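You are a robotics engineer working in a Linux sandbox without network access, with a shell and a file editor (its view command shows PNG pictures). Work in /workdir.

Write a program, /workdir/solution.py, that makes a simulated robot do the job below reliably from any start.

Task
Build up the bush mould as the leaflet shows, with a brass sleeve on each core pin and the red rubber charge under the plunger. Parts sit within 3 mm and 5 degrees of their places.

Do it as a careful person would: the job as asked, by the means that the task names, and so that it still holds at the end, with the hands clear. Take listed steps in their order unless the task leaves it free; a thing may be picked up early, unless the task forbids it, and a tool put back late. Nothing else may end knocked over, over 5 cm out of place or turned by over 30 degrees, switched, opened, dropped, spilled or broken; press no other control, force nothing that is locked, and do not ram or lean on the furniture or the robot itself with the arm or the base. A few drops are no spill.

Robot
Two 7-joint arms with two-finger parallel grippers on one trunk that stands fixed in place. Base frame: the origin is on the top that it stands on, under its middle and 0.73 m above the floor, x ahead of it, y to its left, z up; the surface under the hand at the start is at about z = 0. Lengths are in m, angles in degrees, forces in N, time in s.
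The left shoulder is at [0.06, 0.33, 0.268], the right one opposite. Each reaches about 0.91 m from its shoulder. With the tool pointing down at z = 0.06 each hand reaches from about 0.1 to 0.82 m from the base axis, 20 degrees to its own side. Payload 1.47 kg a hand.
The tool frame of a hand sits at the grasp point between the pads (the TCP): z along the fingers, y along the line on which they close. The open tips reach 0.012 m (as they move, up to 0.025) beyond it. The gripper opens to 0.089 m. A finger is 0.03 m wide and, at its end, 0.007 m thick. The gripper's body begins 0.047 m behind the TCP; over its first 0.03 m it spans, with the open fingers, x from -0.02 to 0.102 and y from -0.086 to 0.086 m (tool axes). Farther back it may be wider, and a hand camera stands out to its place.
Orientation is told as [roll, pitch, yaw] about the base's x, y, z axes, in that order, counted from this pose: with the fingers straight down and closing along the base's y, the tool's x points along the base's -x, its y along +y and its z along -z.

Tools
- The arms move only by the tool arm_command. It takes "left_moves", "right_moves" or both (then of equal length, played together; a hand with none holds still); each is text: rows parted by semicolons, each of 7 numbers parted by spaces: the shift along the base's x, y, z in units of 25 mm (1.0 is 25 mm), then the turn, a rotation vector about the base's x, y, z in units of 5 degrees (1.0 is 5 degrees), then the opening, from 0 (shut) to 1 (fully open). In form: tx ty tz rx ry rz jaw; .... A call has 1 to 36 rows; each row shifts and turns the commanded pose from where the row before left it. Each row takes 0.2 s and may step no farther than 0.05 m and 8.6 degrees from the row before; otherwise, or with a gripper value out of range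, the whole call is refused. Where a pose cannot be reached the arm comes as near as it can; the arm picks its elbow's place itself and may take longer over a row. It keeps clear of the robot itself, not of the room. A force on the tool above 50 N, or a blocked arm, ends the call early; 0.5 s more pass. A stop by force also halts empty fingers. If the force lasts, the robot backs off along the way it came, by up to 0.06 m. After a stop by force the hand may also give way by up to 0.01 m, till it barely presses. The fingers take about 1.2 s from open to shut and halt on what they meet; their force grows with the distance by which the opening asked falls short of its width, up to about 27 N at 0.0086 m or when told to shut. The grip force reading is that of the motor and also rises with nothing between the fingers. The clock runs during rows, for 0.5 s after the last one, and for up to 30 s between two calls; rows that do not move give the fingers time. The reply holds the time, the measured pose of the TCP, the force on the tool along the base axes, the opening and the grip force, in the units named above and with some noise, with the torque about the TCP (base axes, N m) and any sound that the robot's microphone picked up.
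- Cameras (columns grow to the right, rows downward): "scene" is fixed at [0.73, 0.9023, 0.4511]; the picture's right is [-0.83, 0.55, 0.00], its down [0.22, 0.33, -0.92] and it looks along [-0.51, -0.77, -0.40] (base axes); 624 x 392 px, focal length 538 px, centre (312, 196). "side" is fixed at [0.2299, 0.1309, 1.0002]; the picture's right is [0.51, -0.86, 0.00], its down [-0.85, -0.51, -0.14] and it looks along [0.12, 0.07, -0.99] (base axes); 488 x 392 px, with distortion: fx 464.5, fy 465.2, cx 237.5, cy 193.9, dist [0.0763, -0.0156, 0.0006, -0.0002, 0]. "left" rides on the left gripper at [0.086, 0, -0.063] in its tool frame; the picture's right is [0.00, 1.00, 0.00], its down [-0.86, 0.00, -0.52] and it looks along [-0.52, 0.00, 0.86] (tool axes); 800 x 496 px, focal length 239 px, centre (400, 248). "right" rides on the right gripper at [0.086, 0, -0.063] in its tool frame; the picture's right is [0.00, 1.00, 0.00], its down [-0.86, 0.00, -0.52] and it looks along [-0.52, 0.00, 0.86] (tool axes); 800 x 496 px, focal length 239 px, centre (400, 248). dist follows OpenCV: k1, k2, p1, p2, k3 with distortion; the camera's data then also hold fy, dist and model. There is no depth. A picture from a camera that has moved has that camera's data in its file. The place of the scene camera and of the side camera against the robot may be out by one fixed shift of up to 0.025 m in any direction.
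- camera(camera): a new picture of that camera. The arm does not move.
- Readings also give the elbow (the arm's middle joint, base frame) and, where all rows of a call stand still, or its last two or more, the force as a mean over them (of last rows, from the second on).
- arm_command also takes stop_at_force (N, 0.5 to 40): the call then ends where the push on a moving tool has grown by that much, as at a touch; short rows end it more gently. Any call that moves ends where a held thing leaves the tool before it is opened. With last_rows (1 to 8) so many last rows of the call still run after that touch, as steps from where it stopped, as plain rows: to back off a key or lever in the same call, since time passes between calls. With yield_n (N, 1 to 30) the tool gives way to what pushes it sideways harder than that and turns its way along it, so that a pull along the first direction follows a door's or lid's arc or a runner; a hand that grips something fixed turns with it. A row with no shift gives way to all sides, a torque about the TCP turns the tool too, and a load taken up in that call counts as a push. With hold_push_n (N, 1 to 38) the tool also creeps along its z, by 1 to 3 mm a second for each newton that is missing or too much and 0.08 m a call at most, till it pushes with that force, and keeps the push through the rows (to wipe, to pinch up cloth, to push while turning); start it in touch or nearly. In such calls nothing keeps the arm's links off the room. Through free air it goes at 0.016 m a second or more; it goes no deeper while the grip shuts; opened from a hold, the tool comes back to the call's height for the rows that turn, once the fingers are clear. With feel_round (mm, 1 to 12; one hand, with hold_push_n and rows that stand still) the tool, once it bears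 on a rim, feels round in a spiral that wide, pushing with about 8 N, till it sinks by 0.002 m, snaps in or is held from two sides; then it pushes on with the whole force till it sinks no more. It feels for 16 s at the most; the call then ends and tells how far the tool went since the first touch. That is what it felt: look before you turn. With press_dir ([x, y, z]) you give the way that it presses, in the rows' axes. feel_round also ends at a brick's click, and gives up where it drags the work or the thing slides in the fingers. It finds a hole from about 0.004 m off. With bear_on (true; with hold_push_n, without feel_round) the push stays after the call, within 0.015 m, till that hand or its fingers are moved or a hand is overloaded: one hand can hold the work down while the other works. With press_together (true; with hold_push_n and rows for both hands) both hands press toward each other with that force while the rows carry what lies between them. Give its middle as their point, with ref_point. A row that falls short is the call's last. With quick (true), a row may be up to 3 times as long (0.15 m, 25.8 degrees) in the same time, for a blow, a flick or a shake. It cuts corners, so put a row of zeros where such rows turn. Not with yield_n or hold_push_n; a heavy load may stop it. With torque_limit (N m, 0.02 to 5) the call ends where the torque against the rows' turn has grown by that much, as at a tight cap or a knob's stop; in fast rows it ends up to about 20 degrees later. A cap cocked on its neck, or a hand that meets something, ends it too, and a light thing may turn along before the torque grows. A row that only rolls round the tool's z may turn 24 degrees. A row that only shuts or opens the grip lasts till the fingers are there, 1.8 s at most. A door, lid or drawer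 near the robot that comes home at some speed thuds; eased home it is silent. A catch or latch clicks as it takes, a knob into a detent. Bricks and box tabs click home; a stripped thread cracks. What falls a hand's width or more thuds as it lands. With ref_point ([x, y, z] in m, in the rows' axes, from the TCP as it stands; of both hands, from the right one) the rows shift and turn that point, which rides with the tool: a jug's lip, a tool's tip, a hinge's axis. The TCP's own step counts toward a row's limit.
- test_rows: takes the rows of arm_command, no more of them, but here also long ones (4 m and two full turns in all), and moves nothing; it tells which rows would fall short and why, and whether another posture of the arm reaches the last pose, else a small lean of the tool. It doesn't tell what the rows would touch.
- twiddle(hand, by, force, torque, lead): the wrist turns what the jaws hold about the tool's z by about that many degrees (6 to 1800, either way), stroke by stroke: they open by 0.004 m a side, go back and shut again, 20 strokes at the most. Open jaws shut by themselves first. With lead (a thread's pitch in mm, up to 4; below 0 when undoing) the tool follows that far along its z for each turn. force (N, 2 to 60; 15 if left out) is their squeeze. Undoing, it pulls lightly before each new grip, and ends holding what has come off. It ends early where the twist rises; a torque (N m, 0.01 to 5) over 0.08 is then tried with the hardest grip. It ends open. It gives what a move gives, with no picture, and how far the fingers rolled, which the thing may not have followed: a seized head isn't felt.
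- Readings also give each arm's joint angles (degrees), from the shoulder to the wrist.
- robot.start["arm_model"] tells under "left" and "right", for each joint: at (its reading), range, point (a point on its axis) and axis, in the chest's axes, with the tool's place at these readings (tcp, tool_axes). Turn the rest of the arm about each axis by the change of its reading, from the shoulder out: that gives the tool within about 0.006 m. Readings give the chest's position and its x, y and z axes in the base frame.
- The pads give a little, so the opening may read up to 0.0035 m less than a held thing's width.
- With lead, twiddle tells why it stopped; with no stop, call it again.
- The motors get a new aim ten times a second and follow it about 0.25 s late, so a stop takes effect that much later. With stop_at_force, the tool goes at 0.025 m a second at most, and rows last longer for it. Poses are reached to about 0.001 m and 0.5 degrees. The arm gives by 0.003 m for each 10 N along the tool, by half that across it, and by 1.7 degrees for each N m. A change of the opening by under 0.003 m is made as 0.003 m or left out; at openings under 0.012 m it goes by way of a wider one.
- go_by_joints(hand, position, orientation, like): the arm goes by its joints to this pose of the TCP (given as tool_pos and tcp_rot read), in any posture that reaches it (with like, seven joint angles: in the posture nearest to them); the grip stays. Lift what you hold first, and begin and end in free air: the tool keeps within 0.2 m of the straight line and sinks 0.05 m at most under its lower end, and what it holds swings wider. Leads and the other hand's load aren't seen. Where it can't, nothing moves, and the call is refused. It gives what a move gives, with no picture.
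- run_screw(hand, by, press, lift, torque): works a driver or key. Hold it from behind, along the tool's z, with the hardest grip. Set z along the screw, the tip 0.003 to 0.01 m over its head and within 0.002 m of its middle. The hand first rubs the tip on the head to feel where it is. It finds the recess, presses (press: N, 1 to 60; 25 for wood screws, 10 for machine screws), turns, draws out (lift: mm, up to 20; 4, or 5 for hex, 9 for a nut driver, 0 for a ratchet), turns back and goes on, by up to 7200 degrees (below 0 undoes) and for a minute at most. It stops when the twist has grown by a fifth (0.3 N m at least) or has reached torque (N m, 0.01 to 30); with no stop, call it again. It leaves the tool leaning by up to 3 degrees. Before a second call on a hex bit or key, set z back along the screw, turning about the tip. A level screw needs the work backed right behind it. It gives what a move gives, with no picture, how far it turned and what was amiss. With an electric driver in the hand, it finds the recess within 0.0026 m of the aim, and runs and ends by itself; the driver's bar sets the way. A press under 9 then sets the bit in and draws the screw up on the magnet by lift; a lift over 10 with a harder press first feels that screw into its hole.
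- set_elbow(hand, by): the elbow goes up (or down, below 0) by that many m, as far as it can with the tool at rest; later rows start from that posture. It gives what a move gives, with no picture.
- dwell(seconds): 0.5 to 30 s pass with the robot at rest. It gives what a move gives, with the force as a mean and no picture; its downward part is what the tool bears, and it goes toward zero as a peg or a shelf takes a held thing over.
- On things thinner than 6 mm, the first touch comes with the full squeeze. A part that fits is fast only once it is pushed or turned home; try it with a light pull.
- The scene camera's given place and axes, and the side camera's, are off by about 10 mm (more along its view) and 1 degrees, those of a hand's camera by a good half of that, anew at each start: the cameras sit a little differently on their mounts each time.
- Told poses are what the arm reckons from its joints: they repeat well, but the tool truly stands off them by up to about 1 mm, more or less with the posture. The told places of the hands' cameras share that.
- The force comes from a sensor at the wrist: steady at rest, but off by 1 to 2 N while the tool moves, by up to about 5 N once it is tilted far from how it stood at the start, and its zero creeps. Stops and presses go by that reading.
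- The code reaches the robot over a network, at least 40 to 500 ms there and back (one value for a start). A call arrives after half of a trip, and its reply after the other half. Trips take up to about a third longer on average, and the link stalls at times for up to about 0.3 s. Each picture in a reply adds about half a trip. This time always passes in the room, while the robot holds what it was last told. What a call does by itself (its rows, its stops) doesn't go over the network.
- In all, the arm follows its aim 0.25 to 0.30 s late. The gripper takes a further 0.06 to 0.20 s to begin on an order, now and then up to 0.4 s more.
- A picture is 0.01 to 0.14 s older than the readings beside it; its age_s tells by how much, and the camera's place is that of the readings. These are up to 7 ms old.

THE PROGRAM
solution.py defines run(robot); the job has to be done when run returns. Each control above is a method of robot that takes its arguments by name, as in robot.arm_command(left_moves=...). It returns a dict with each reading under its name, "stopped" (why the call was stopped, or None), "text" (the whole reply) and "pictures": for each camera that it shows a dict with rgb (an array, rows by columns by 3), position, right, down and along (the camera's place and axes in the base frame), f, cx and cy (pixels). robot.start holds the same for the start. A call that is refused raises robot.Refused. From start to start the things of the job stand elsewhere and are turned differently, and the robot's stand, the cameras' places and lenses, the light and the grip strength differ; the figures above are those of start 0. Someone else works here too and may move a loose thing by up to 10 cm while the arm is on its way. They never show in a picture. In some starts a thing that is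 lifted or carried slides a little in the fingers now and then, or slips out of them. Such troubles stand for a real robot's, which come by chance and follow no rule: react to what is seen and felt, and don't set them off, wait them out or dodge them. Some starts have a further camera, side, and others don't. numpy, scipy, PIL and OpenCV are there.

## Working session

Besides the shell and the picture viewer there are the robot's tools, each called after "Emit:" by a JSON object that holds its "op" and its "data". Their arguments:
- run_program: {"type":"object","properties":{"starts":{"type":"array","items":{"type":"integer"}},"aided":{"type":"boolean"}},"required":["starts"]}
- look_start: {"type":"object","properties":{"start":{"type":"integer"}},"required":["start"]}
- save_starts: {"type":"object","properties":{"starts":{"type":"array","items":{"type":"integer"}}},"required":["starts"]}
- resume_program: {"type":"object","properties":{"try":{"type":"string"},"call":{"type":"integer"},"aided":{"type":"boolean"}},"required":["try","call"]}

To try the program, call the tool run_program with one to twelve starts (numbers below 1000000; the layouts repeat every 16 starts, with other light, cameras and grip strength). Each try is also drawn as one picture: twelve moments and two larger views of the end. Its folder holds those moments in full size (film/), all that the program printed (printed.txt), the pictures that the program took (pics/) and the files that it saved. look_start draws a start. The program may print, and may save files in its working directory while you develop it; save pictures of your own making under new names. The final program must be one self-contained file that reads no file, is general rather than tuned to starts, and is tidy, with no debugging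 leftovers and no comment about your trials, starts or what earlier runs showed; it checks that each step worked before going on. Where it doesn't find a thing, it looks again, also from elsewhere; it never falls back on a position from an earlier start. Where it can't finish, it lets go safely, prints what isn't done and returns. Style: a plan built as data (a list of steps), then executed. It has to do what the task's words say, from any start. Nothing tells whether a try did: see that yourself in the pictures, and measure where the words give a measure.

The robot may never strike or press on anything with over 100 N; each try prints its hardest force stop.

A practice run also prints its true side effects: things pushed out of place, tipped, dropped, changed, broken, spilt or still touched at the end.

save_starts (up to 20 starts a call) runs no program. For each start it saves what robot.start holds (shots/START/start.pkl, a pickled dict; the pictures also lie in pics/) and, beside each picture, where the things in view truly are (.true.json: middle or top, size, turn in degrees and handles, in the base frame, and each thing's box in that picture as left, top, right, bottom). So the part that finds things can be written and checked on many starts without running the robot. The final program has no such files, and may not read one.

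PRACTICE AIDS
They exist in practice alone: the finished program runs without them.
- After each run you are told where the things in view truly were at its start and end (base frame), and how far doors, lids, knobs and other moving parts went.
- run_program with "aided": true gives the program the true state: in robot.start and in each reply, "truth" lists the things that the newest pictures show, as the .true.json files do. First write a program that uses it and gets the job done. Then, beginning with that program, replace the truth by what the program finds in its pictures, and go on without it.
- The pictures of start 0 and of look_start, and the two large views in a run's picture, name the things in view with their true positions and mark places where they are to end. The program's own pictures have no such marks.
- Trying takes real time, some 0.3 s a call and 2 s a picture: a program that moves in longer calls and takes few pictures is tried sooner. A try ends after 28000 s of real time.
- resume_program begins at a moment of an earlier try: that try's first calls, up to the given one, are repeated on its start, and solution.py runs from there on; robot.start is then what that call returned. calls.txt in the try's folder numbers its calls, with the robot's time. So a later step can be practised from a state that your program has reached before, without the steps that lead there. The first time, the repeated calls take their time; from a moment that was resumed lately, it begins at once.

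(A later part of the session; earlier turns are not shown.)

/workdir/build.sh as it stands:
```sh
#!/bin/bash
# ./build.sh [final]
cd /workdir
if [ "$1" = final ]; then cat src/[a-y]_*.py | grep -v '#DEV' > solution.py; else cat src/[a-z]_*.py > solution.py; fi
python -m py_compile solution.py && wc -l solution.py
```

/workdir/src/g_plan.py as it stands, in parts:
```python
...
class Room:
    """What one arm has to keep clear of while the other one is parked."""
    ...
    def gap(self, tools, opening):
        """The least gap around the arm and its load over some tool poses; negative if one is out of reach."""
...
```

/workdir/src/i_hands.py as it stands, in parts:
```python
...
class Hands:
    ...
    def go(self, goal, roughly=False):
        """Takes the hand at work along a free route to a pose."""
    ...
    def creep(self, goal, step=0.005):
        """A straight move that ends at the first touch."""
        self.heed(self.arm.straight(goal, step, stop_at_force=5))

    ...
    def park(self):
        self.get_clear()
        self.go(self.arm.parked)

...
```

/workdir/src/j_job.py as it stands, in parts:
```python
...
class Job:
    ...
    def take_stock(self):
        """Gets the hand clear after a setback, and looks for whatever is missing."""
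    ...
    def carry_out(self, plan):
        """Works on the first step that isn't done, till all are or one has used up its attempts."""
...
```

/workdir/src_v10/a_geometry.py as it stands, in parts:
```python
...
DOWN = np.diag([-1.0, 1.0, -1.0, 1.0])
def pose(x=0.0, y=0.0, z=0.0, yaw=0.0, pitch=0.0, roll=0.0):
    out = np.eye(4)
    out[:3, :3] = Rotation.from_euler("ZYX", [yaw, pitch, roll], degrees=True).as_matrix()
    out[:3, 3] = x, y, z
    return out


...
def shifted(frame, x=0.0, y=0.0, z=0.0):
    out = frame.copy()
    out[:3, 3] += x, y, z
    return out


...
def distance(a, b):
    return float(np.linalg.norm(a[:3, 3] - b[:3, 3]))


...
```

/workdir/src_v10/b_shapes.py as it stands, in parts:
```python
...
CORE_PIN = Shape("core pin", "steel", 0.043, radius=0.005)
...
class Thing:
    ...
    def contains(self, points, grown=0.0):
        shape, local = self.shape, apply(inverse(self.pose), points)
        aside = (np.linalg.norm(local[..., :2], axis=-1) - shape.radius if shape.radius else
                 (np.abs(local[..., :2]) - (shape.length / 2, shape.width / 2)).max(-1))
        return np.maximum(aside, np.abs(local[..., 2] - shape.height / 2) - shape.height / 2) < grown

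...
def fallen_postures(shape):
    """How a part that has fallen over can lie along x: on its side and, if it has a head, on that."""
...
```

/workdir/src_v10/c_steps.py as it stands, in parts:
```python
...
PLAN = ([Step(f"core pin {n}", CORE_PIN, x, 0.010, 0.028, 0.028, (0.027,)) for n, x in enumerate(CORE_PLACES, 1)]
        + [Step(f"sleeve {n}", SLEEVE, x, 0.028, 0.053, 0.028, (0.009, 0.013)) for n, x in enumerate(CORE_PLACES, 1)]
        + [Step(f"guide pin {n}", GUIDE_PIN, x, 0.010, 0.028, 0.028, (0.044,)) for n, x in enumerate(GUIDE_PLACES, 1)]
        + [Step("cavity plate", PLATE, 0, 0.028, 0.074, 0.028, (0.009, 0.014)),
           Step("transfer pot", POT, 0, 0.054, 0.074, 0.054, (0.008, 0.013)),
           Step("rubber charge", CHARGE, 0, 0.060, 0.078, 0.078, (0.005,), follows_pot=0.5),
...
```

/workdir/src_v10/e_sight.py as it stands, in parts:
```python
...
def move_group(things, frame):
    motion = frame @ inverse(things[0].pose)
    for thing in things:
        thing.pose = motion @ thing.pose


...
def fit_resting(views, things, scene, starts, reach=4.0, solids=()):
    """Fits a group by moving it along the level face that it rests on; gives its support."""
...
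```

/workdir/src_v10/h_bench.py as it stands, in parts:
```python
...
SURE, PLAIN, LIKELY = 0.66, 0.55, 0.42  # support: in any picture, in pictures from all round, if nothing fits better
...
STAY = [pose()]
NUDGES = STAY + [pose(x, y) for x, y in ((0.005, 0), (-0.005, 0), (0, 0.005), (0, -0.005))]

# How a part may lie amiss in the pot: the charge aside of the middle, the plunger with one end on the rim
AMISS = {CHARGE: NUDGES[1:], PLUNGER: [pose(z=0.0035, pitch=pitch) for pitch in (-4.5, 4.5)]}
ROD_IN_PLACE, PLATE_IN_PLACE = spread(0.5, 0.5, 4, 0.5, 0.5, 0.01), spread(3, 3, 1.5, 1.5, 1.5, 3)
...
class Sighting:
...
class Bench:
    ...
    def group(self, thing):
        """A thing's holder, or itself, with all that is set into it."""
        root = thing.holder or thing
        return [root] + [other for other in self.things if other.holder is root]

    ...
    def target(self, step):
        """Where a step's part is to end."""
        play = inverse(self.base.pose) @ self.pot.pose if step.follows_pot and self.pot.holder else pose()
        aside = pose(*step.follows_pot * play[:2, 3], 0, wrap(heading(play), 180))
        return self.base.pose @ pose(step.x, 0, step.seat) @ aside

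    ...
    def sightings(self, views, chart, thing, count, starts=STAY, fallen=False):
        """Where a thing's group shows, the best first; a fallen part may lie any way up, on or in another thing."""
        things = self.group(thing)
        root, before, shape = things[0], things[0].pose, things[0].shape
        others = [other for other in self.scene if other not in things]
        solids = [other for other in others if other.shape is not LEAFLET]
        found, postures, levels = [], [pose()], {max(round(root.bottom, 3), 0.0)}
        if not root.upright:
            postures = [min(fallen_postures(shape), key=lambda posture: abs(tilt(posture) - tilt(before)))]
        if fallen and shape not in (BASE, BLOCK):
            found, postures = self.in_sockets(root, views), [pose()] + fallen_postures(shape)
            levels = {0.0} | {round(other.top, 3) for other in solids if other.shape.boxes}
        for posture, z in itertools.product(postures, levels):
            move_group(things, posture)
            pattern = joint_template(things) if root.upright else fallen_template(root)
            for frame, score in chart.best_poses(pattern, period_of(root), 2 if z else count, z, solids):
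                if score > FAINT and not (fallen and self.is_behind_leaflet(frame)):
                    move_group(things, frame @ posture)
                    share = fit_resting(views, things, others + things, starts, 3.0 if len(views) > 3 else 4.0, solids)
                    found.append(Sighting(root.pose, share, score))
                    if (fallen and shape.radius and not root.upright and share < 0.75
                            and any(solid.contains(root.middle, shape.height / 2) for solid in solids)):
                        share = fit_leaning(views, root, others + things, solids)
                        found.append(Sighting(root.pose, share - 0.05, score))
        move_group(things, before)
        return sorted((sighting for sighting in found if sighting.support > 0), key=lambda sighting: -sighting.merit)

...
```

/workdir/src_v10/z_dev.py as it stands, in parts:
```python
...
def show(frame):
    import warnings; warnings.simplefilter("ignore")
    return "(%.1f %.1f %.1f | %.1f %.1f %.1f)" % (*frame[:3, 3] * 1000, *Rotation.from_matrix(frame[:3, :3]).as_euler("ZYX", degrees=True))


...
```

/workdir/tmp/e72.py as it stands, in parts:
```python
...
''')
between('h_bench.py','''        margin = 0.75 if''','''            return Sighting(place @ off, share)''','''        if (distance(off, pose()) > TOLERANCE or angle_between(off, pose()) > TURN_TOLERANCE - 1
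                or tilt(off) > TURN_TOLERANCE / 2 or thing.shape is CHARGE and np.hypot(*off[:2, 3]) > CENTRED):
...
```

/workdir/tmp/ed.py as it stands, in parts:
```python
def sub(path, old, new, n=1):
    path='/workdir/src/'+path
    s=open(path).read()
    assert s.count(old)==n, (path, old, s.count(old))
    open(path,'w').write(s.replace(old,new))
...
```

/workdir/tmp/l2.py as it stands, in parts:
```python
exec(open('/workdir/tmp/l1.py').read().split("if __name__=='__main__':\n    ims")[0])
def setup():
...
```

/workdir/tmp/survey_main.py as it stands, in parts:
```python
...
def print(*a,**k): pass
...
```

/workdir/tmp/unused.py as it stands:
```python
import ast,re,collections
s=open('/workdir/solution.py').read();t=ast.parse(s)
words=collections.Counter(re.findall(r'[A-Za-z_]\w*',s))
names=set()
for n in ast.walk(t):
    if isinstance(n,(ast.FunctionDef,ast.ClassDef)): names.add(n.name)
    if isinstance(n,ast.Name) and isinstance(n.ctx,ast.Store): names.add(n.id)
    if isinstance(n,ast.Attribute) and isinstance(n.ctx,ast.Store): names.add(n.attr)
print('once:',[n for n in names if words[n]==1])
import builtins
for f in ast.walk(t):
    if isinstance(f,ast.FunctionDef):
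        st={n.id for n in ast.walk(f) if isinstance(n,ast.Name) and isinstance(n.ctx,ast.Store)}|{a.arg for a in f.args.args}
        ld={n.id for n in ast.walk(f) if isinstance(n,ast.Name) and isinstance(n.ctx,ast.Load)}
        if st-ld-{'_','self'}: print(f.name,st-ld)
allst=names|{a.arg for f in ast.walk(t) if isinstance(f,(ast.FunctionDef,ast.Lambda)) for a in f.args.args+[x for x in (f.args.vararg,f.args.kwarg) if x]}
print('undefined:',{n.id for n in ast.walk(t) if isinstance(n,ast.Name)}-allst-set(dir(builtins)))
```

```bash
cd /workdir && cat > tmp/e3.py <<'EOF'
import sys;sys.path.insert(0,'/workdir/tmp')
from ed import *
sub('h_bench.py','''(0, -0.005))]

''','''(0, -0.005))]
PAST_GLINTS = [pose(*nudge[:2, 3] / 2, 0, yaw) for nudge in NUDGES for yaw in (0, 7, -7)]  # for a shiny, lying rod

''')
sub('h_bench.py','''                    found.append(Sighting(root.pose, share, score))
                    if (fallen and shape.radius and not root.upright and share < 0.75
                            and any(solid.contains(root.middle, shape.height / 2) for solid in solids)):
''','''                    unsure_rod = shape.radius and not root.upright and share < 0.75
                    if unsure_rod and share > LIKELY:
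                        share = fit_resting(views, things, others + things, PAST_GLINTS, 2.0, solids)
                    found.append(Sighting(root.pose, share, score))
                    if fallen and unsure_rod and any(solid.contains(root.middle, shape.height / 2) for solid in solids):
''')
EOF
python tmp/e3.py; python tmp/l2.py
cat > tmp/hook3010.py <<'EOF'
def HOOK(job):
    bench = job.bench
    move_group(bench.group(bench.base), bench.base.pose @ pose(yaw=180))
    pins = [t for t in bench.things if t.shape is CORE_PIN]
    for pin, step in zip(pins[:2], PLAN):
        pin.holder = None; pin.pose = bench.target(step); pin.holder = bench.base
    pins[2].holder = None; pins[2].pose = pose(.358, .156, .018, 47) @ fallen_postures(CORE_PIN)[0]
    job.hands.arm = job.hands.right
    job.hands.right.mount = job.hands.right.mount
    job.carry_out(PLAN[:4])
EOF
python tmp/harness.py 2 0 tmp/hook3010.py
```

```text
(354.1 125.8 0.0 | -146.5 0.0 0.0)
[0.29  0.336 0.031] 0 0.77 0.6 True
[0.285 0.353 0.032] 90 0.62 0.37 True
[0.357 0.158 0.023] 90 0.56 0.4 True
[0.286 0.351 0.033] 90 0.61 0.36 True
[ 0.428 -0.024  0.005] 90 0.54 0.35 False
best 0.5649511809023261 [0.357 0.158 0.023] [0.57, 0.53, 0.49]
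(354.1 125.8 -0.0 | -146.5 0.0 0.0)
[0.29  0.336 0.031] 0 0.77 0.6 True
[0.357 0.157 0.023] 90 0.56 0.42 True
[0.341 0.145 0.025] 0 0.27 0.6 False
[0.376 0.168 0.025] 0 0.22 0.6 False
[0.36  0.168 0.023] 90 0.37 0.26 False
best 0.5657635496014859 [0.356 0.158 0.023] [0.51, 0.58, 0.51]
2133 solution.py
```

Emit:
{"op": "resume_program", "data": {"try": "049_start3010", "call": 227}}

```text
start 3010: the program ran to its end; ended at 869 s after 99 calls; force stops 0; side effects: none; picture: runs/051_start3010/film.png
truly, at the start (base frame, m): mould base middle [0.264, 0.358, 0.014], turned -41.0 degrees; core pin middle [0.377, 0.167, 0.026], turned 123.0 degrees; core pin middle [0.342, 0.144, 0.026], turned 123.0 degrees; core pin middle [0.306, 0.121, 0.026], turned 123.0 degrees; guide pin middle [0.39, 0.121, 0.036], turned 123.0 degrees; guide pin middle [0.344, 0.091, 0.036], turned 123.0 degrees; brass sleeve middle [0.429, 0.068, 0.013], turned -139.0 degrees; brass sleeve middle [0.313, 0.242, 0.013], turned 69.0 degrees; brass sleeve middle [0.264, 0.034, 0.013], turned -171.0 degrees; cavity plate middle [0.525, 0.447, 0.013], turned -100.0 degrees; transfer pot middle [0.58, 0.275, 0.012], turned 74.0 degrees; rubber charge middle [0.71, 0.38, 0.006], turned 4.0 degrees; mould plunger middle [0.387, 0.528, 0.014], turned -16.0 degrees; pin block middle [0.354, 0.125, 0.009], turned -147.0 degrees; mould leaflet middle [0.631, 0.035, 0.133], turned -137.0 degrees; rubber puck middle [0.619, 0.583, 0.006], turned 135.0 degrees
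truly, at the end (base frame, m): mould base middle [0.264, 0.358, 0.014], turned -41.0 degrees; core pin middle [0.29, 0.336, 0.032], turned 170.0 degrees; core pin middle [0.238, 0.38, 0.032], turned -91.0 degrees; core pin middle [0.264, 0.358, 0.032], turned 168.0 degrees; guide pin middle [0.39, 0.121, 0.036], turned 124.0 degrees; guide pin middle [0.343, 0.091, 0.036], turned 124.0 degrees; brass sleeve middle [0.429, 0.068, 0.013], turned -139.0 degrees; brass sleeve middle [0.29, 0.336, 0.041], turned 71.0 degrees; brass sleeve middle [0.264, 0.034, 0.013], turned -171.0 degrees; cavity plate middle [0.525, 0.447, 0.013], turned -100.0 degrees; transfer pot middle [0.58, 0.275, 0.012], turned 74.0 degrees; rubber charge middle [0.71, 0.38, 0.006], turned 4.0 degrees; mould plunger middle [0.387, 0.528, 0.014], turned -16.0 degrees
core pin 3: the core pin isn't where it was
left: ['sleeve 2', 'sleeve 3', 'guide pin 1', 'guide pin 2', 'cavity plate', 'transfer pot', 'rubber charge', 'plunger']
```

```bash
cd /workdir && wc -l solution.py && diff -ru src_v10 src; grep -vE '^    ' runs/051_start3010/log.txt | cut -c1-190 | head -70
```

```text
2166 solution.py
diff -ru src_v10/d_arm.py src/d_arm.py
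--- src_v10/d_arm.py	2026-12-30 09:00:25.755305411 +0000
+++ src/d_arm.py	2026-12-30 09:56:40.376251918 +0000
@@ -62,6 +62,7 @@
         self.calibrated = False
         self.fell_short = False
         self.tried = []        # tool poses that were aimed at in this step; a retry prefers others
+        self.trail = []        # the poses of its latest routes
         self.held = None       # the thing in the fingers
         self.hold = None       # its pose in the tool frame, as last seen
         self.firm_hold = None  # and as it was gripped, or after it last slid
@@ -192,7 +193,7 @@
 
     def by_joints(self, goal):
         """Goes to a pose in the elbow-up posture; gives the reason if the robot finds no way."""
-        angles, _ = self.postures(goal)
+        angles, self.trail = self.postures(goal)[0], []
         turn = Rotation.from_matrix((goal @ DOWN)[:3, :3]).as_euler("xyz", degrees=True)
         return self.order(self.robot.go_by_joints, hand=self.name, position=goal[:3, 3].tolist(),
                           orientation=turn.tolist(), like=angles[0].tolist())
diff -ru src_v10/g_plan.py src/g_plan.py
--- src_v10/g_plan.py	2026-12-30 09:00:25.755285351 +0000
+++ src/g_plan.py	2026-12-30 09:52:46.299606370 +0000
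@@ -6,6 +6,7 @@
 UPRIGHT_RISE = 0.032   # so far up a hand always goes straight, to get off pins and out of holes
 PAD_DEPTH = 0.008      # from the finger tips to the middle of what they hold
 GRAZING = 0.0012       # how close the tips come to the face that a rod lies on
+RADIUS_BANDS = ((0, 1), (0.3, 0.55), (0.3, 0.36))  # how far from its shoulder a hand may swing past things
 
 
 def balls(points, radius):
@@ -87,9 +88,10 @@
         needed = min(0.012, self.gap([goal], opening) - MM, max(self.gap([arm.tool], opening), 0) - MM)
         if needed < -MM:
             return None
-        for rise, (inner, outer) in itertools.product((0, 0.05, 0.12, 0.2, 0.28), ((0, 1), (0.3, 0.55), (0.3, 0.36))):
-            stops = [start, start.copy(), end.copy(), end]
-            for stop in stops[1:3]:
+        for aside, rise, (inner, outer) in itertools.product((0, 12), (0, 0.05, 0.12, 0.2, 0.28), RADIUS_BANDS):
+            swing = np.r_[np.clip((end[0] - start[0]) / 2, -aside, aside), np.zeros(5)]
+            stops = [start, start + swing, start + swing, end - swing, end - swing, end]
+            for stop in stops[2:4]:
                 stop[1] = np.clip(stop[1], inner, outer)
                 stop[2] = max(stop[2], min(start[2], end[2]) + rise)
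             path = []
diff -ru src_v10/h_bench.py src/h_bench.py
--- src_v10/h_bench.py	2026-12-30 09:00:25.755572571 +0000
+++ src/h_bench.py	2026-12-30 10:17:41.468682031 +0000
@@ -7,6 +7,7 @@
 FOUND = 0.3                             # support times template score that a thing needs at a new place
 STAY = [pose()]
 NUDGES = STAY + [pose(x, y) for x, y in ((0.005, 0), (-0.005, 0), (0, 0.005), (0, -0.005))]
+PAST_GLINTS = [pose(*nudge[:2, 3] / 2, 0, yaw) for nudge in NUDGES for yaw in (0, 7, -7)]  # for a shiny, lying rod
 
 # How a part may lie amiss in the pot: the charge aside of the middle, the plunger with one end on the rim
 AMISS = {CHARGE: NUDGES[1:], PLUNGER: [pose(z=0.0035, pitch=pitch) for pitch in (-4.5, 4.5)]}
@@ -141,9 +142,11 @@
                 if score > FAINT and not (fallen and self.is_behind_leaflet(frame)):
                     move_group(things, frame @ posture)
                     share = fit_resting(views, things, others + things, starts, 3.0 if len(views) > 3 else 4.0, solids)
+                    unsure_rod = shape.radius and not root.upright and share < 0.75
+                    if unsure_rod and share > LIKELY:
+                        share = fit_resting(views, things, others + things, PAST_GLINTS, 2.0, solids)
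                     found.append(Sighting(root.pose, share, score))
-                    if (fallen and shape.radius and not root.upright and share < 0.75
-                            and any(solid.contains(root.middle, shape.height / 2) for solid in solids)):
+                    if fallen and unsure_rod and any(solid.contains(root.middle, shape.height / 2) for solid in solids):
                         share = fit_leaning(views, root, others + things, solids)
                         found.append(Sighting(root.pose, share - 0.05, score))
         move_group(things, before)
diff -ru src_v10/i_hands.py src/i_hands.py
--- src_v10/i_hands.py	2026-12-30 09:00:25.755525961 +0000
+++ src/i_hands.py	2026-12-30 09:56:40.377954088 +0000
@@ -48,7 +48,9 @@
         path = self.route(goal)
         if path is None:
             raise Setback("there is no free route")
+        start = arm.tool
         self.follow(path)
+        arm.trail = (arm.trail + [start] + path)[-80:]
         arm.fell_short = distance(arm.tool, goal) > 0.004 or angle_between(arm.tool, goal) > 2.5
         if arm.fell_short and not roughly:
             raise Setback("the hand didn't get where it was sent")
@@ -74,7 +76,17 @@
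             way = self.room(arm).way_up(arm.tool, arm.opening, max(height, 0.012))[0]
             self.follow([shifted(arm.tool, z=0.002), shifted(arm.tool, z=0.006)] + way)
 
+    def get_clear(self):
+        """Lifts the hand and, if it is hemmed in, takes it back along the way it came till it has a route to rest."""
+        arm = self.arm
+        self.rise()
+        while arm.trail and not self.route(arm.parked):
+            log("BACK OUT")  #DEV
+            arm.trail, back = arm.trail[:-4], arm.trail[:-5:-1]
+            self.follow([shifted(tool, z=max(arm.tool[2, 3] - tool[2, 3], 0)) for tool in back])
+
     def park(self):
+        self.get_clear()
         self.go(self.arm.parked)
 
     def engage(self, arm):
diff -ru src_v10/j_job.py src/j_job.py
--- src_v10/j_job.py	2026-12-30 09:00:25.755544841 +0000
+++ src/j_job.py	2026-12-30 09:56:40.378535458 +0000
@@ -320,7 +320,7 @@
             arm.held.pose = pose(*arm.load.middle[:2], 0, heading(arm.tool))
             self.bench.lose(arm.held)
             arm.release()
-        hands.rise()
+        hands.get_clear()
         while self.bench.missing:
             hands.seek(self.bench.missing[0])
 
grip left 3.30 (12.5 0.0 21.8 | 0.0 45.0 0.0) 0.01 0.036 0.0
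elbow
calibrate left (86.8 -1.3 -60.3 | -0.3 -31.5 0.4) (263.7 358.3 0.0 | 138.9 -0.0 -0.1) [0.77, 0.76, 0.76, 0.79, 0.82]
elbow
   doubt core pin 0.39 (342.1 139.9 23.0 | 46.6 90.0 0.0)
   search core pin [359, 158, 23]l 0.37*0.41 [348, 163, 23]l 0.35*0.33
SETBACK the core pin isn't where it was
elbow
in socket core pin (-0.0 0.0 -0.2 | 0.0 -0.0 -0.0) 0.21
in socket core pin (0.0 -0.0 -0.1 | -0.0 0.0 0.0) 0.29
in socket core pin (0.0 -0.0 0.5 | -0.0 0.0 0.0) 0.27
in socket core pin (0.0 0.0 2.7 | -0.0 0.0 -0.0) 0.25
seek core pin [354, 154, 23]l 0.56*0.43 [281, 283, 5]l 0.50*0.37 [341, 144, 25]uS 0.29*0.60
elbow
in socket core pin (-0.1 -0.0 0.9 | -0.0 -0.0 0.0) 0.18
in socket core pin (-0.0 0.0 0.6 | -0.0 -0.0 0.0) 0.29
in socket core pin (0.1 -0.0 0.8 | -0.0 0.0 0.0) 0.27
in socket core pin (0.0 0.0 3.6 | -0.0 0.0 -0.0) 0.23
close core pin [357, 157, 23]l 0.58*0.42 [341, 145, 25]uS 0.29*0.60 [306, 122, 25]uS 0.27*0.60
grip left 2.40 (-12.9 0.0 21.0 | 0.0 -38.0 0.0) 0.01 0.036 0.0
   doubt core pin 0.58 (342.3 142.2 23.0 | 46.9 90.0 0.0)
   search core pin [358, 156, 23]l 0.55*0.46 [333, 82, 23]l 0.15*0.34
   doubt core pin 0.60 (342.1 142.3 23.0 | 45.4 90.0 0.0)
   search core pin [364, 156, 23]l 0.48*0.47 [351, 164, 23]l 0.40*0.36
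at pick (-0.3 -0.4 -0.8 | 0.5 0.1 0.1)
hold (0.51, '(-0.0 0.1 0.0 | 0.0 0.0 0.0)') (0.58, '(-0.0 0.2 2.5 | -0.1 0.1 0.0)') (0.66, '(2.0 0.3 1.3 | -0.0 8.9 0.0)')
elbow
UNWIND [112.0, -40.0, -103.0, 131.0, 5.0, 68.0, -122.0]
hold (0.63, '(-0.0 0.4 -0.1 | 0.0 0.0 -0.0)') (0.66, '(-0.0 0.4 -0.5 | 0.1 0.1 0.0)') (0.75, '(1.5 0.4 -1.1 | 0.0 0.1 0.0)')
put down (340.8 439.7 1.3 | -160.0 0.0 0.2)
grip left 0.65 (0.0 0.0 36.8 | 0.0 -7.0 0.0) 0.01 0.024 0
at pick (0.1 -0.3 0.1 | 0.0 -0.0 -0.3)
   doubt core pin 0.61 (339.6 439.1 -0.0 | -160.0 0.0 0.0)
   search core pin [371, 503, 22]u 0.23*0.48 [385, 499, 22]u 0.24*0.45 [385, 499, 22]u 0.24*0.40
hold (0.69, '(0.0 0.3 0.0 | 0.0 0.0 -0.0)') (0.79, '(-0.0 0.3 0.5 | 0.0 0.8 -0.1)') (0.8, '(-0.4 0.3 0.8 | 0.0 1.2 -0.0)')
hold (0.75, '(0.1 0.4 0.1 | 0.0 0.1 0.0)') (0.82, '(-0.0 0.4 0.8 | 0.0 0.8 0.0)') (0.82, '(-0.0 0.4 0.8 | 0.0 1.1 0.0)')
hold (0.65, '(0.1 0.4 0.1 | 0.0 0.0 -0.0)') (0.67, '(-0.0 0.3 0.4 | 0.0 0.3 0.0)') (0.68, '(-0.2 0.3 0.5 | 0.0 0.3 0.0)')
at mouth (0, 0) (-0.3 -0.0 -0.2 | -0.2 -0.2 -0.2)
underside at 8 0.0115
hold (0.5, '(-0.1 0.4 -0.2 | 0.0 -0.0 0.0)') (0.52, '(-0.0 0.4 -0.4 | 0.0 -0.2 0.0)') (0.55, '(-4.4 0.4 2.1 | 0.0 -1.3 0.1)')
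before release (0.4 0.2 1.2 | 30.3 -0.2 0.2)
in socket core pin (-0.1 0.1 1.6 | 0.0 -0.0 -0.1) 0.79
==== done: core pin 3
grip left 1.09 (0.0 0.0 18.8 | 0.0 -7.0 0.0) 0.016 0.03 0
at pick (-0.3 0.2 -0.4 | -0.1 -0.0 0.3)
hold (0.7, '(0.2 0.4 0.2 | 0.0 -0.0 0.0)') (0.69, '(0.1 0.3 0.5 | -0.0 -0.0 0.0)') (0.73, '(0.9 0.4 -0.2 | 0.0 0.5 0.0)')
hold (0.62, '(0.2 0.5 0.2 | -0.0 0.0 -0.0)') (0.66, '(-0.0 0.5 0.5 | -0.0 0.2 -0.0)') (0.67, '(0.1 0.5 0.5 | -0.0 0.3 0.0)')
hold (0.72, '(0.2 0.5 0.3 | -0.0 0.0 0.0)') (0.73, '(-0.1 0.5 0.7 | -0.0 0.0 0.0)') (0.73, '(-0.2 0.5 0.7 | -0.0 0.0 0.0)')
at mouth (0, 0) (-0.2 0.0 0.0 | 0.1 -0.2 -0.3)
underside at 8 0.0284
before release (-0.2 -0.1 0.4 | -0.1 -0.2 0.3)
in socket brass sleeve (-0.0 -0.0 0.0 | -0.0 -0.0 -0.0) 0.76
==== done: sleeve 1
```

View /workdir/runs/051_start3010/film.png

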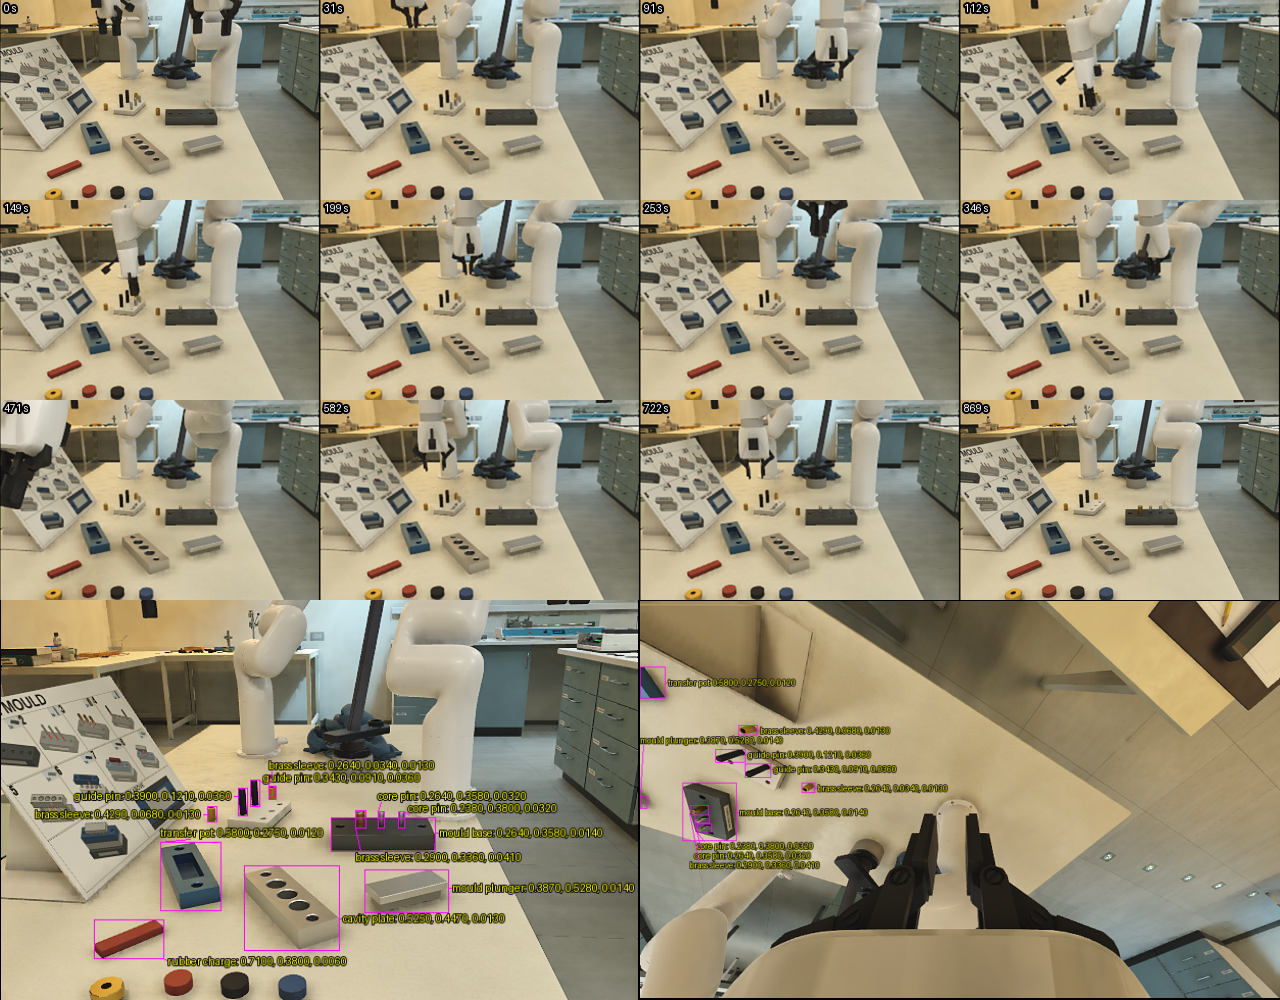

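```bash
cd /workdir && cat > tmp/hookback.py <<'EOF'
def HOOK(job):
    bench, hands = job.bench, job.hands
    move_group(bench.group(bench.base), bench.base.pose @ pose(yaw=180))
    pins = [t for t in bench.things if t.shape is CORE_PIN]
    for pin, step in zip(pins[:2], PLAN):
        pin.holder = None; pin.pose = bench.target(step); pin.holder = bench.base
    pins[2].holder = None; pins[2].pose = pose(.355, .16, .018, 41) @ fallen_postures(CORE_PIN)[0]
    arm = hands.arm = hands.right
    tight = arm.tool
    hands.park(); print("parked", show(arm.tool @ DOWN))
    hands.go(tight); print("back in", show(arm.tool @ DOWN), len(arm.trail))
    hands.creep(shifted(tight, z=-0.02))
    plain = Room.route
    def route(self, goal, opening):
        print("  route from", show(self.arm.tool @ DOWN), "gap %.4f" % self.gap([self.arm.tool], opening))
        return None if distance(self.arm.tool, tight) < 0.2 else plain(self, goal, opening)
    Room.route = route
    job.take_stock(); print("clear", show(arm.tool @ DOWN), len(arm.trail))
EOF
python tmp/harness.py 2 0 tmp/hookback.py
```

```text
2133 solution.py
```

Emit:
{"op": "resume_program", "data": {"try": "049_start3010", "call": 227}}

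```text
start 3010: the program ran to its end; ended at 678 s after 11 calls; force stops 0; side effects: none; picture: runs/052_start3010/film.png
truly, at the start (base frame, m): mould base middle [0.264, 0.358, 0.014], turned -41.0 degrees; core pin middle [0.377, 0.167, 0.026], turned 123.0 degrees; core pin middle [0.342, 0.144, 0.026], turned 123.0 degrees; core pin middle [0.306, 0.121, 0.026], turned 123.0 degrees; guide pin middle [0.39, 0.121, 0.036], turned 123.0 degrees; guide pin middle [0.344, 0.091, 0.036], turned 123.0 degrees; brass sleeve middle [0.429, 0.068, 0.013], turned -139.0 degrees; brass sleeve middle [0.313, 0.242, 0.013], turned 69.0 degrees; brass sleeve middle [0.264, 0.034, 0.013], turned -171.0 degrees; cavity plate middle [0.525, 0.447, 0.013], turned -100.0 degrees; transfer pot middle [0.58, 0.275, 0.012], turned 74.0 degrees; rubber charge middle [0.71, 0.38, 0.006], turned 4.0 degrees; mould plunger middle [0.387, 0.528, 0.014], turned -16.0 degrees; pin block middle [0.354, 0.125, 0.009], turned -147.0 degrees; mould leaflet middle [0.631, 0.035, 0.133], turned -137.0 degrees; rubber puck middle [0.619, 0.583, 0.006], turned 135.0 degrees
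truly, at the end (base frame, m): mould base middle [0.264, 0.358, 0.014], turned -41.0 degrees; core pin middle [0.289, 0.336, 0.032], turned 170.0 degrees; core pin middle [0.355, 0.159, 0.023], turned 131.0 degrees; core pin middle [0.264, 0.358, 0.032], turned 168.0 degrees; guide pin middle [0.39, 0.121, 0.036], turned 124.0 degrees; guide pin middle [0.343, 0.091, 0.036], turned 124.0 degrees; brass sleeve middle [0.429, 0.068, 0.013], turned -139.0 degrees; brass sleeve middle [0.313, 0.242, 0.013], turned 69.0 degrees; brass sleeve middle [0.264, 0.034, 0.013], turned -171.0 degrees; cavity plate middle [0.525, 0.447, 0.013], turned -100.0 degrees; transfer pot middle [0.58, 0.275, 0.012], turned 74.0 degrees; rubber charge middle [0.71, 0.38, 0.006], turned 4.0 degrees; mould plunger middle [0.387, 0.528, 0.014], turned -16.0 degrees
parked (310.3 -396.9 399.3 | 165.0 0.3 -0.1)
back in (265.7 357.0 124.5 | -41.3 6.4 0.1) 80
  route from (264.9 358.0 125.0 | -41.3 6.9 0.1) gap 0.0066
  route from (335.2 332.8 125.1 | -47.4 6.9 0.2) gap 0.0300
  route from (390.0 276.3 125.1 | -52.9 6.7 0.1) gap 0.0300
  route from (336.3 177.4 124.8 | -53.4 6.7 0.1) gap 0.0300
  route from (367.5 88.8 157.6 | -69.1 6.1 0.1) gap 0.0300
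clear (367.5 88.8 157.6 | -69.1 6.1 0.1) 64
left: ['core pin 3', 'sleeve 1', 'sleeve 2', 'sleeve 3', 'guide pin 1', 'guide pin 2', 'cavity plate', 'transfer pot', 'rubber charge', 'plunger']
  route from (367.5 88.8 157.6 | -69.1 6.1 0.1) gap 0.0300
  route from (367.5 88.8 157.6 | -69.1 6.1 0.1) gap 0.0300
```

```bash
cd /workdir && ./build.sh final && cp solution.py tmp/final_v5.py && rm -rf src_v11 && cp -r src src_v11 && echo "long lines: $(awk 'length>120' solution.py | wc -l)" && echo "leftovers: $(grep -cE 'DEV|log\(|log_|HOOK|pickle|open\(|truth' solution.py)"; python tmp/unused.py; python -m pyflakes solution.py 2>&1 | head; diff tmp/final_v4.py solution.py | grep -c '^[<>]'
```

```text
2028 solution.py
long lines: 0
leftovers: 1
once: []
undefined: {'cv2', 'dataclass', 'np', 'Rotation', 'replace', 'field', 'refusal', 'itertools', 'setback'}
python3.13: No module named pyflakes
31
```

```bash
cd /workdir && grep -nE 'DEV|log\(|log_|HOOK|pickle|open\(|truth' solution.py
```

```text
928:                tones = np.log((view.sample(pixels) + 15) / (bench + 15))
```

Emit:
{"op": "run_program", "data": {"starts": [4000,4001,4002,4003,4004,4005,4006,4007]}}

```text
start 4000: the program ran to its end; ended at 603 s after 327 calls; force stops 0; side effects: none; picture: runs/053_start4000/film.png
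truly, at the start (base frame, m): mould base middle [0.283, 0.317, 0.014], turned 66.0 degrees; core pin middle [0.287, 0.056, 0.026], turned 120.0 degrees; core pin middle [0.251, 0.035, 0.026], turned 120.0 degrees; core pin middle [0.214, 0.014, 0.026], turned 120.0 degrees; guide pin middle [0.298, 0.009, 0.036], turned 120.0 degrees; guide pin middle [0.249, -0.019, 0.036], turned 120.0 degrees; brass sleeve middle [0.433, 0.223, 0.013], turned 47.0 degrees; brass sleeve middle [0.104, 0.004, 0.013], turned -117.0 degrees; brass sleeve middle [0.299, 0.124, 0.013], turned -163.0 degrees; cavity plate middle [0.463, 0.334, 0.013], turned -135.0 degrees; transfer pot middle [0.587, 0.29, 0.012], turned -134.0 degrees; rubber charge middle [0.485, 0.152, 0.006], turned -135.0 degrees; mould plunger middle [0.399, 0.461, 0.014], turned -176.0 degrees; mould leaflet middle [0.564, -0.027, 0.133], turned -138.0 degrees; pin block middle [0.262, 0.015, 0.009], turned -150.0 degrees; rubber puck middle [0.548, 0.513, 0.006], turned 135.0 degrees
truly, at the end (base frame, m): mould base middle [0.283, 0.317, 0.014], turned 66.0 degrees; core pin middle [0.27, 0.286, 0.032], turned 158.0 degrees; core pin middle [0.284, 0.317, 0.032], turned -145.0 degrees; core pin middle [0.297, 0.348, 0.032], turned -146.0 degrees; guide pin middle [0.256, 0.254, 0.042], turned 159.0 degrees; guide pin middle [0.311, 0.38, 0.042], turned 168.0 degrees; brass sleeve middle [0.27, 0.286, 0.041], turned 102.0 degrees; brass sleeve middle [0.298, 0.348, 0.041], turned -45.0 degrees; brass sleeve middle [0.284, 0.317, 0.041], turned -75.0 degrees; cavity plate middle [0.283, 0.317, 0.041], turned -113.0 degrees; transfer pot middle [0.283, 0.317, 0.066], turned -113.0 degrees; rubber charge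 middle [0.285, 0.317, 0.065], turned -115.0 degrees; mould plunger middle [0.283, 0.317, 0.084], turned -113.0 degrees
The mould is built.

start 4001: the program ran to its end; ended at 699 s after 336 calls; force stops 0; side effects: none; picture: runs/053_start4001/film.png
truly, at the start (base frame, m): mould base middle [0.349, 0.196, 0.014], turned -141.0 degrees; core pin middle [0.199, 0.117, 0.026], turned 102.0 degrees; core pin middle [0.158, 0.108, 0.026], turned 102.0 degrees; core pin middle [0.117, 0.099, 0.026], turned 102.0 degrees; guide pin middle [0.195, 0.069, 0.036], turned 102.0 degrees; guide pin middle [0.14, 0.057, 0.036], turned 102.0 degrees; brass sleeve middle [0.287, 0.45, 0.013], turned -164.0 degrees; brass sleeve middle [0.48, 0.167, 0.013], turned -115.0 degrees; brass sleeve middle [0.203, 0.218, 0.013], turned 176.0 degrees; cavity plate middle [0.485, 0.332, 0.013], turned -117.0 degrees; transfer pot middle [0.587, 0.292, 0.012], turned -138.0 degrees; rubber charge middle [0.201, 0.342, 0.006], turned -99.0 degrees; mould plunger middle [0.444, 0.476, 0.014], turned 104.0 degrees; mould leaflet middle [0.547, 0.002, 0.133], turned -144.0 degrees; rubber puck middle [0.548, 0.513, 0.006], turned 135.0 degrees; rubber puck middle [0.59, 0.554, 0.006], turned 135.0 degrees
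truly, at the end (base frame, m): mould base middle [0.349, 0.195, 0.014], turned -142.0 degrees; core pin middle [0.323, 0.174, 0.032], turned 129.0 degrees; core pin middle [0.349, 0.195, 0.032], turned 177.0 degrees; core pin middle [0.376, 0.216, 0.032], turned -173.0 degrees; guide pin middle [0.295, 0.152, 0.042], turned 117.0 degrees; guide pin middle [0.403, 0.238, 0.042], turned 162.0 degrees; brass sleeve middle [0.376, 0.216, 0.041], turned -165.0 degrees; brass sleeve middle [0.323, 0.174, 0.041], turned -63.0 degrees; brass sleeve middle [0.35, 0.195, 0.041], turned -101.0 degrees; cavity plate middle [0.349, 0.195, 0.041], turned -142.0 degrees; transfer pot middle [0.349, 0.195, 0.066], turned -142.0 degrees; rubber charge middle [0.35, 0.196, 0.065], turned -141.0 degrees; mould plunger middle [0.349, 0.195, 0.084], turned 38.0 degrees
The mould is built.

start 4002: the program ran to its end; ended at 769 s after 315 calls; force stops 0; side effects: none; picture: runs/053_start4002/film.png
truly, at the start (base frame, m): mould base middle [0.264, 0.358, 0.014], turned -41.0 degrees; core pin middle [0.377, 0.167, 0.026], turned 123.0 degrees; core pin middle [0.342, 0.144, 0.026], turned 123.0 degrees; core pin middle [0.306, 0.121, 0.026], turned 123.0 degrees; guide pin middle [0.39, 0.121, 0.036], turned 123.0 degrees; guide pin middle [0.344, 0.091, 0.036], turned 123.0 degrees; brass sleeve middle [0.429, 0.068, 0.013], turned -139.0 degrees; brass sleeve middle [0.313, 0.243, 0.013], turned 69.0 degrees; brass sleeve middle [0.264, 0.034, 0.013], turned -171.0 degrees; cavity plate middle [0.525, 0.447, 0.013], turned -100.0 degrees; transfer pot middle [0.58, 0.275, 0.012], turned 74.0 degrees; rubber charge middle [0.71, 0.38, 0.006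], turned 4.0 degrees; mould plunger middle [0.387, 0.528, 0.014], turned -16.0 degrees; mould leaflet middle [0.631, 0.035, 0.133], turned -137.0 degrees; pin block middle [0.354, 0.125, 0.009], turned -147.0 degrees; rubber puck middle [0.619, 0.583, 0.006], turned 135.0 degrees
truly, at the end (base frame, m): mould base middle [0.264, 0.358, 0.014], turned -41.0 degrees; core pin middle [0.29, 0.336, 0.032], turned 171.0 degrees; core pin middle [0.264, 0.358, 0.032], turned 153.0 degrees; core pin middle [0.238, 0.381, 0.032], turned 139.0 degrees; guide pin middle [0.316, 0.313, 0.042], turned 124.0 degrees; guide pin middle [0.212, 0.404, 0.042], turned -161.0 degrees; brass sleeve middle [0.239, 0.38, 0.041], turned -152.0 degrees; brass sleeve middle [0.29, 0.336, 0.041], turned 72.0 degrees; brass sleeve middle [0.264, 0.358, 0.041], turned -123.0 degrees; cavity plate middle [0.264, 0.358, 0.041], turned 139.0 degrees; transfer pot middle [0.264, 0.358, 0.066], turned -41.0 degrees; rubber charge middle [0.265, 0.358, 0.065], turned -41.0 degrees; mould plunger middle [0.265, 0.358, 0.084], turned -41.0 degrees
The mould is built.

start 4003: the program ran to its end; ended at 787 s after 381 calls; force stops 0; side effects: none; picture: runs/053_start4003/film.png
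truly, at the start (base frame, m): mould base middle [0.482, 0.206, 0.014], turned -140.0 degrees; core pin middle [0.417, 0.063, 0.026], turned 86.0 degrees; core pin middle [0.375, 0.066, 0.026], turned 86.0 degrees; core pin middle [0.333, 0.069, 0.026], turned 86.0 degrees; guide pin middle [0.4, 0.018, 0.036], turned 86.0 degrees; guide pin middle [0.344, 0.022, 0.036], turned 86.0 degrees; brass sleeve middle [0.355, 0.134, 0.013], turned -12.0 degrees; brass sleeve middle [0.226, 0.074, 0.013], turned -95.0 degrees; brass sleeve middle [0.292, 0.154, 0.013], turned -74.0 degrees; cavity plate middle [0.67, 0.201, 0.013], turned -93.0 degrees; transfer pot middle [0.618, -0.097, 0.012], turned -5.0 degrees; rubber charge middle [0.475, -0.062, 0.006], turned 140.0 degrees; mould plunger middle [0.546, 0.041, 0.014], turned -1.0 degrees; pin block middle [0.374, 0.043, 0.009], turned 176.0 degrees; mould leaflet middle [0.59, -0.279, 0.133], turned -179.0 degrees
truly, at the end (base frame, m): mould base middle [0.482, 0.206, 0.014], turned -140.0 degrees; core pin middle [0.456, 0.184, 0.032], turned 141.0 degrees; core pin middle [0.482, 0.206, 0.032], turned 129.0 degrees; core pin middle [0.509, 0.227, 0.032], turned 141.0 degrees; guide pin middle [0.429, 0.161, 0.042], turned 100.0 degrees; guide pin middle [0.535, 0.249, 0.042], turned 143.0 degrees; brass sleeve middle [0.457, 0.184, 0.041], turned 62.0 degrees; brass sleeve middle [0.509, 0.227, 0.041], turned 6.0 degrees; brass sleeve middle [0.483, 0.206, 0.041], turned -49.0 degrees; cavity plate middle [0.482, 0.205, 0.041], turned 40.0 degrees; transfer pot middle [0.482, 0.204, 0.066], turned 40.0 degrees; rubber charge middle [0.479, 0.204, 0.065], turned -140.0 degrees; mould plunger middle [0.481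, 0.204, 0.084], turned -140.0 degrees; mould leaflet middle [0.59, -0.279, 0.133], turned -179.0 degrees
sleeve 2: the brass sleeve isn't where it was
plunger: the rubber charge has shifted
The mould is built.

start 4004: the program ran to its end; ended at 617 s after 336 calls; force stops 0; side effects: none; picture: runs/053_start4004/film.png
truly, at the start (base frame, m): mould base middle [0.255, 0.27, 0.014], turned 2.0 degrees; core pin middle [0.392, 0.206, 0.026], turned 125.0 degrees; core pin middle [0.358, 0.182, 0.026], turned 125.0 degrees; core pin middle [0.324, 0.158, 0.026], turned 125.0 degrees; guide pin middle [0.407, 0.16, 0.036], turned 125.0 degrees; guide pin middle [0.361, 0.128, 0.036], turned 125.0 degrees; brass sleeve middle [0.382, 0.458, 0.013], turned -141.0 degrees; brass sleeve middle [0.529, 0.311, 0.013], turned -57.0 degrees; brass sleeve middle [0.334, 0.408, 0.013], turned 176.0 degrees; cavity plate middle [0.47, 0.367, 0.013], turned -144.0 degrees; transfer pot middle [0.608, 0.3, 0.012], turned 47.0 degrees; rubber charge middle [0.529, 0.175, 0.006], turned -171.0 degrees; mould plunger middle [0.487, 0.578, 0.014], turned 170.0 degrees; mould leaflet middle [0.658, 0.063, 0.133], turned -140.0 degrees; pin block middle [0.371, 0.163, 0.009], turned -145.0 degrees; rubber puck middle [0.619, 0.583, 0.006], turned 135.0 degrees
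truly, at the end (base frame, m): mould base middle [0.255, 0.27, 0.014], turned 2.0 degrees; core pin middle [0.289, 0.272, 0.032], turned 137.0 degrees; core pin middle [0.255, 0.27, 0.032], turned 152.0 degrees; core pin middle [0.221, 0.269, 0.032], turned 139.0 degrees; guide pin middle [0.324, 0.273, 0.042], turned 136.0 degrees; guide pin middle [0.186, 0.267, 0.042], turned 138.0 degrees; brass sleeve middle [0.255, 0.27, 0.041], turned -155.0 degrees; brass sleeve middle [0.289, 0.272, 0.041], turned -39.0 degrees; cavity plate middle [0.255, 0.27, 0.041], turned -177.0 degrees; transfer pot middle [0.255, 0.27, 0.066], turned 2.0 degrees; rubber charge middle [0.255, 0.269, 0.065], turned -177.0 degrees; mould plunger middle [0.255, 0.27, 0.084], turned -178.0 degrees
sleeve 2: the brass sleeve isn't where it was
The mould is built.

start 4005: the program ran to its end; ended at 810 s after 391 calls; force stops 0; side effects: none; picture: runs/053_start4005/film.png
truly, at the start (base frame, m): mould base middle [0.59, 0.115, 0.014], turned 9.0 degrees; core pin middle [0.286, 0.027, 0.026], turned 115.0 degrees; core pin middle [0.248, 0.009, 0.026], turned 115.0 degrees; core pin middle [0.209, -0.009, 0.026], turned 115.0 degrees; guide pin middle [0.292, -0.021, 0.036], turned 115.0 degrees; guide pin middle [0.241, -0.044, 0.036], turned 115.0 degrees; brass sleeve middle [0.214, 0.187, 0.013], turned 106.0 degrees; brass sleeve middle [0.334, -0.139, 0.013], turned -67.0 degrees; brass sleeve middle [0.528, 0.209, 0.013], turned 169.0 degrees; cavity plate middle [0.444, -0.027, 0.013], turned 18.0 degrees; transfer pot middle [0.733, -0.064, 0.012], turned -85.0 degrees; rubber charge middle [0.401, 0.095, 0.006], turned -58.0 degrees;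 mould plunger middle [0.611, -0.012, 0.014], turned 44.0 degrees; pin block middle [0.257, -0.012, 0.009], turned -155.0 degrees; mould leaflet middle [0.574, -0.274, 0.133], turned 177.0 degrees
truly, at the end (base frame, m): mould base middle [0.591, 0.115, 0.014], turned 9.0 degrees; core pin middle [0.557, 0.109, 0.032], turned 179.0 degrees; core pin middle [0.591, 0.115, 0.032], turned 160.0 degrees; core pin middle [0.624, 0.121, 0.032], turned 158.0 degrees; guide pin middle [0.522, 0.104, 0.042], turned 159.0 degrees; guide pin middle [0.659, 0.126, 0.042], turned 160.0 degrees; brass sleeve middle [0.625, 0.121, 0.041], turned 163.0 degrees; brass sleeve middle [0.591, 0.115, 0.041], turned -42.0 degrees; brass sleeve middle [0.558, 0.109, 0.041], turned -160.0 degrees; cavity plate middle [0.591, 0.115, 0.041], turned 9.0 degrees; transfer pot middle [0.59, 0.115, 0.066], turned 9.0 degrees; rubber charge middle [0.592, 0.115, 0.065], turned -171.0 degrees; mould plunger middle [0.59, 0.116, 0.084], turned 9.0 degrees; mould leaflet middle [0.574, -0.274, 0.133], turned 177.0 degrees
core pin 1: the part has slipped out of the fingers
transfer pot: the part has slipped out of the fingers
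The mould is built.

start 4006: the program ran to its end; ended at 710 s after 322 calls; force stops 0; side effects: none; picture: runs/053_start4006/film.png
truly, at the start (base frame, m): mould base middle [0.579, 0.043, 0.014], turned 89.0 degrees; core pin middle [0.405, 0.08, 0.026], turned 103.0 degrees; core pin middle [0.364, 0.071, 0.026], turned 103.0 degrees; core pin middle [0.323, 0.062, 0.026], turned 103.0 degrees; guide pin middle [0.402, 0.032, 0.036], turned 103.0 degrees; guide pin middle [0.347, 0.02, 0.036], turned 103.0 degrees; brass sleeve middle [0.589, -0.089, 0.013], turned 141.0 degrees; brass sleeve middle [0.479, -0.052, 0.013], turned -138.0 degrees; brass sleeve middle [0.334, 0.139, 0.013], turned -31.0 degrees; cavity plate middle [0.736, 0.079, 0.013], turned 175.0 degrees; transfer pot middle [0.748, -0.027, 0.012], turned 168.0 degrees; rubber charge middle [0.711, 0.274, 0.006], turned -107.0 degrees; mould plunger middle [0.57, 0.251, 0.014], turned 26.0 degrees; pin block middle [0.369, 0.049, 0.009], turned -167.0 degrees; mould leaflet middle [0.673, -0.219, 0.133], turned -178.0 degrees
truly, at the end (base frame, m): mould base middle [0.579, 0.043, 0.014], turned 89.0 degrees; core pin middle [0.579, 0.009, 0.032], turned 136.0 degrees; core pin middle [0.579, 0.043, 0.032], turned 75.0 degrees; core pin middle [0.579, 0.077, 0.032], turned 89.0 degrees; guide pin middle [0.578, -0.026, 0.042], turned 134.0 degrees; guide pin middle [0.58, 0.112, 0.042], turned 136.0 degrees; brass sleeve middle [0.579, 0.009, 0.041], turned 6.0 degrees; brass sleeve middle [0.579, 0.042, 0.041], turned 176.0 degrees; brass sleeve middle [0.58, 0.077, 0.041], turned -92.0 degrees; cavity plate middle [0.579, 0.043, 0.041], turned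 89.0 degrees; transfer pot middle [0.579, 0.043, 0.066], turned 89.0 degrees; rubber charge middle [0.579, 0.044, 0.065], turned 89.0 degrees; mould plunger middle [0.579, 0.044, 0.084], turned -91.0 degrees
The mould is built.

start 4007: the program ran to its end; ended at 666 s after 369 calls; force stops 0; side effects: none; picture: runs/053_start4007/film.png
truly, at the start (base frame, m): mould base middle [0.509, -0.027, 0.014], turned 99.0 degrees; core pin middle [0.407, -0.043, 0.026], turned 93.0 degrees; core pin middle [0.365, -0.046, 0.026], turned 93.0 degrees; core pin middle [0.323, -0.048, 0.026], turned 93.0 degrees; guide pin middle [0.396, -0.09, 0.036], turned 93.0 degrees; guide pin middle [0.34, -0.093, 0.036], turned 93.0 degrees; brass sleeve middle [0.633, -0.1, 0.013], turned 68.0 degrees; brass sleeve middle [0.328, 0.083, 0.013], turned -50.0 degrees; brass sleeve middle [0.429, 0.116, 0.013], turned 17.0 degrees; cavity plate middle [0.73, 0.029, 0.013], turned -174.0 degrees; transfer pot middle [0.771, -0.065, 0.012], turned 179.0 degrees; rubber charge middle [0.582, 0.237, 0.006], turned -157.0 degrees; mould plunger middle [0.665, 0.13, 0.014], turned 30.0 degrees; pin block middle [0.366, -0.069, 0.009], turned -177.0 degrees; mould leaflet middle [0.64, -0.27, 0.133], turned 178.0 degrees
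truly, at the end (base frame, m): mould base middle [0.509, -0.027, 0.014], turned 99.0 degrees; core pin middle [0.514, -0.061, 0.032], turned 130.0 degrees; core pin middle [0.509, -0.027, 0.032], turned 86.0 degrees; core pin middle [0.504, 0.006, 0.032], turned 94.0 degrees; guide pin middle [0.519, -0.095, 0.042], turned 98.0 degrees; guide pin middle [0.498, 0.041, 0.042], turned 143.0 degrees; brass sleeve middle [0.514, -0.061, 0.041], turned 18.0 degrees; brass sleeve middle [0.504, 0.006, 0.041], turned -87.0 degrees; brass sleeve middle [0.509, -0.028, 0.041], turned -34.0 degrees; cavity plate middle [0.509, -0.028, 0.041], turned 99.0 degrees; transfer pot middle [0.509, -0.027, 0.066], turned -81.0 degrees; rubber charge middle [0.509, -0.027, 0.065], turned 99.0 degrees; mould plunger middle [0.509, -0.027, 0.084], turned -81.0 degrees
The mould is built.
```

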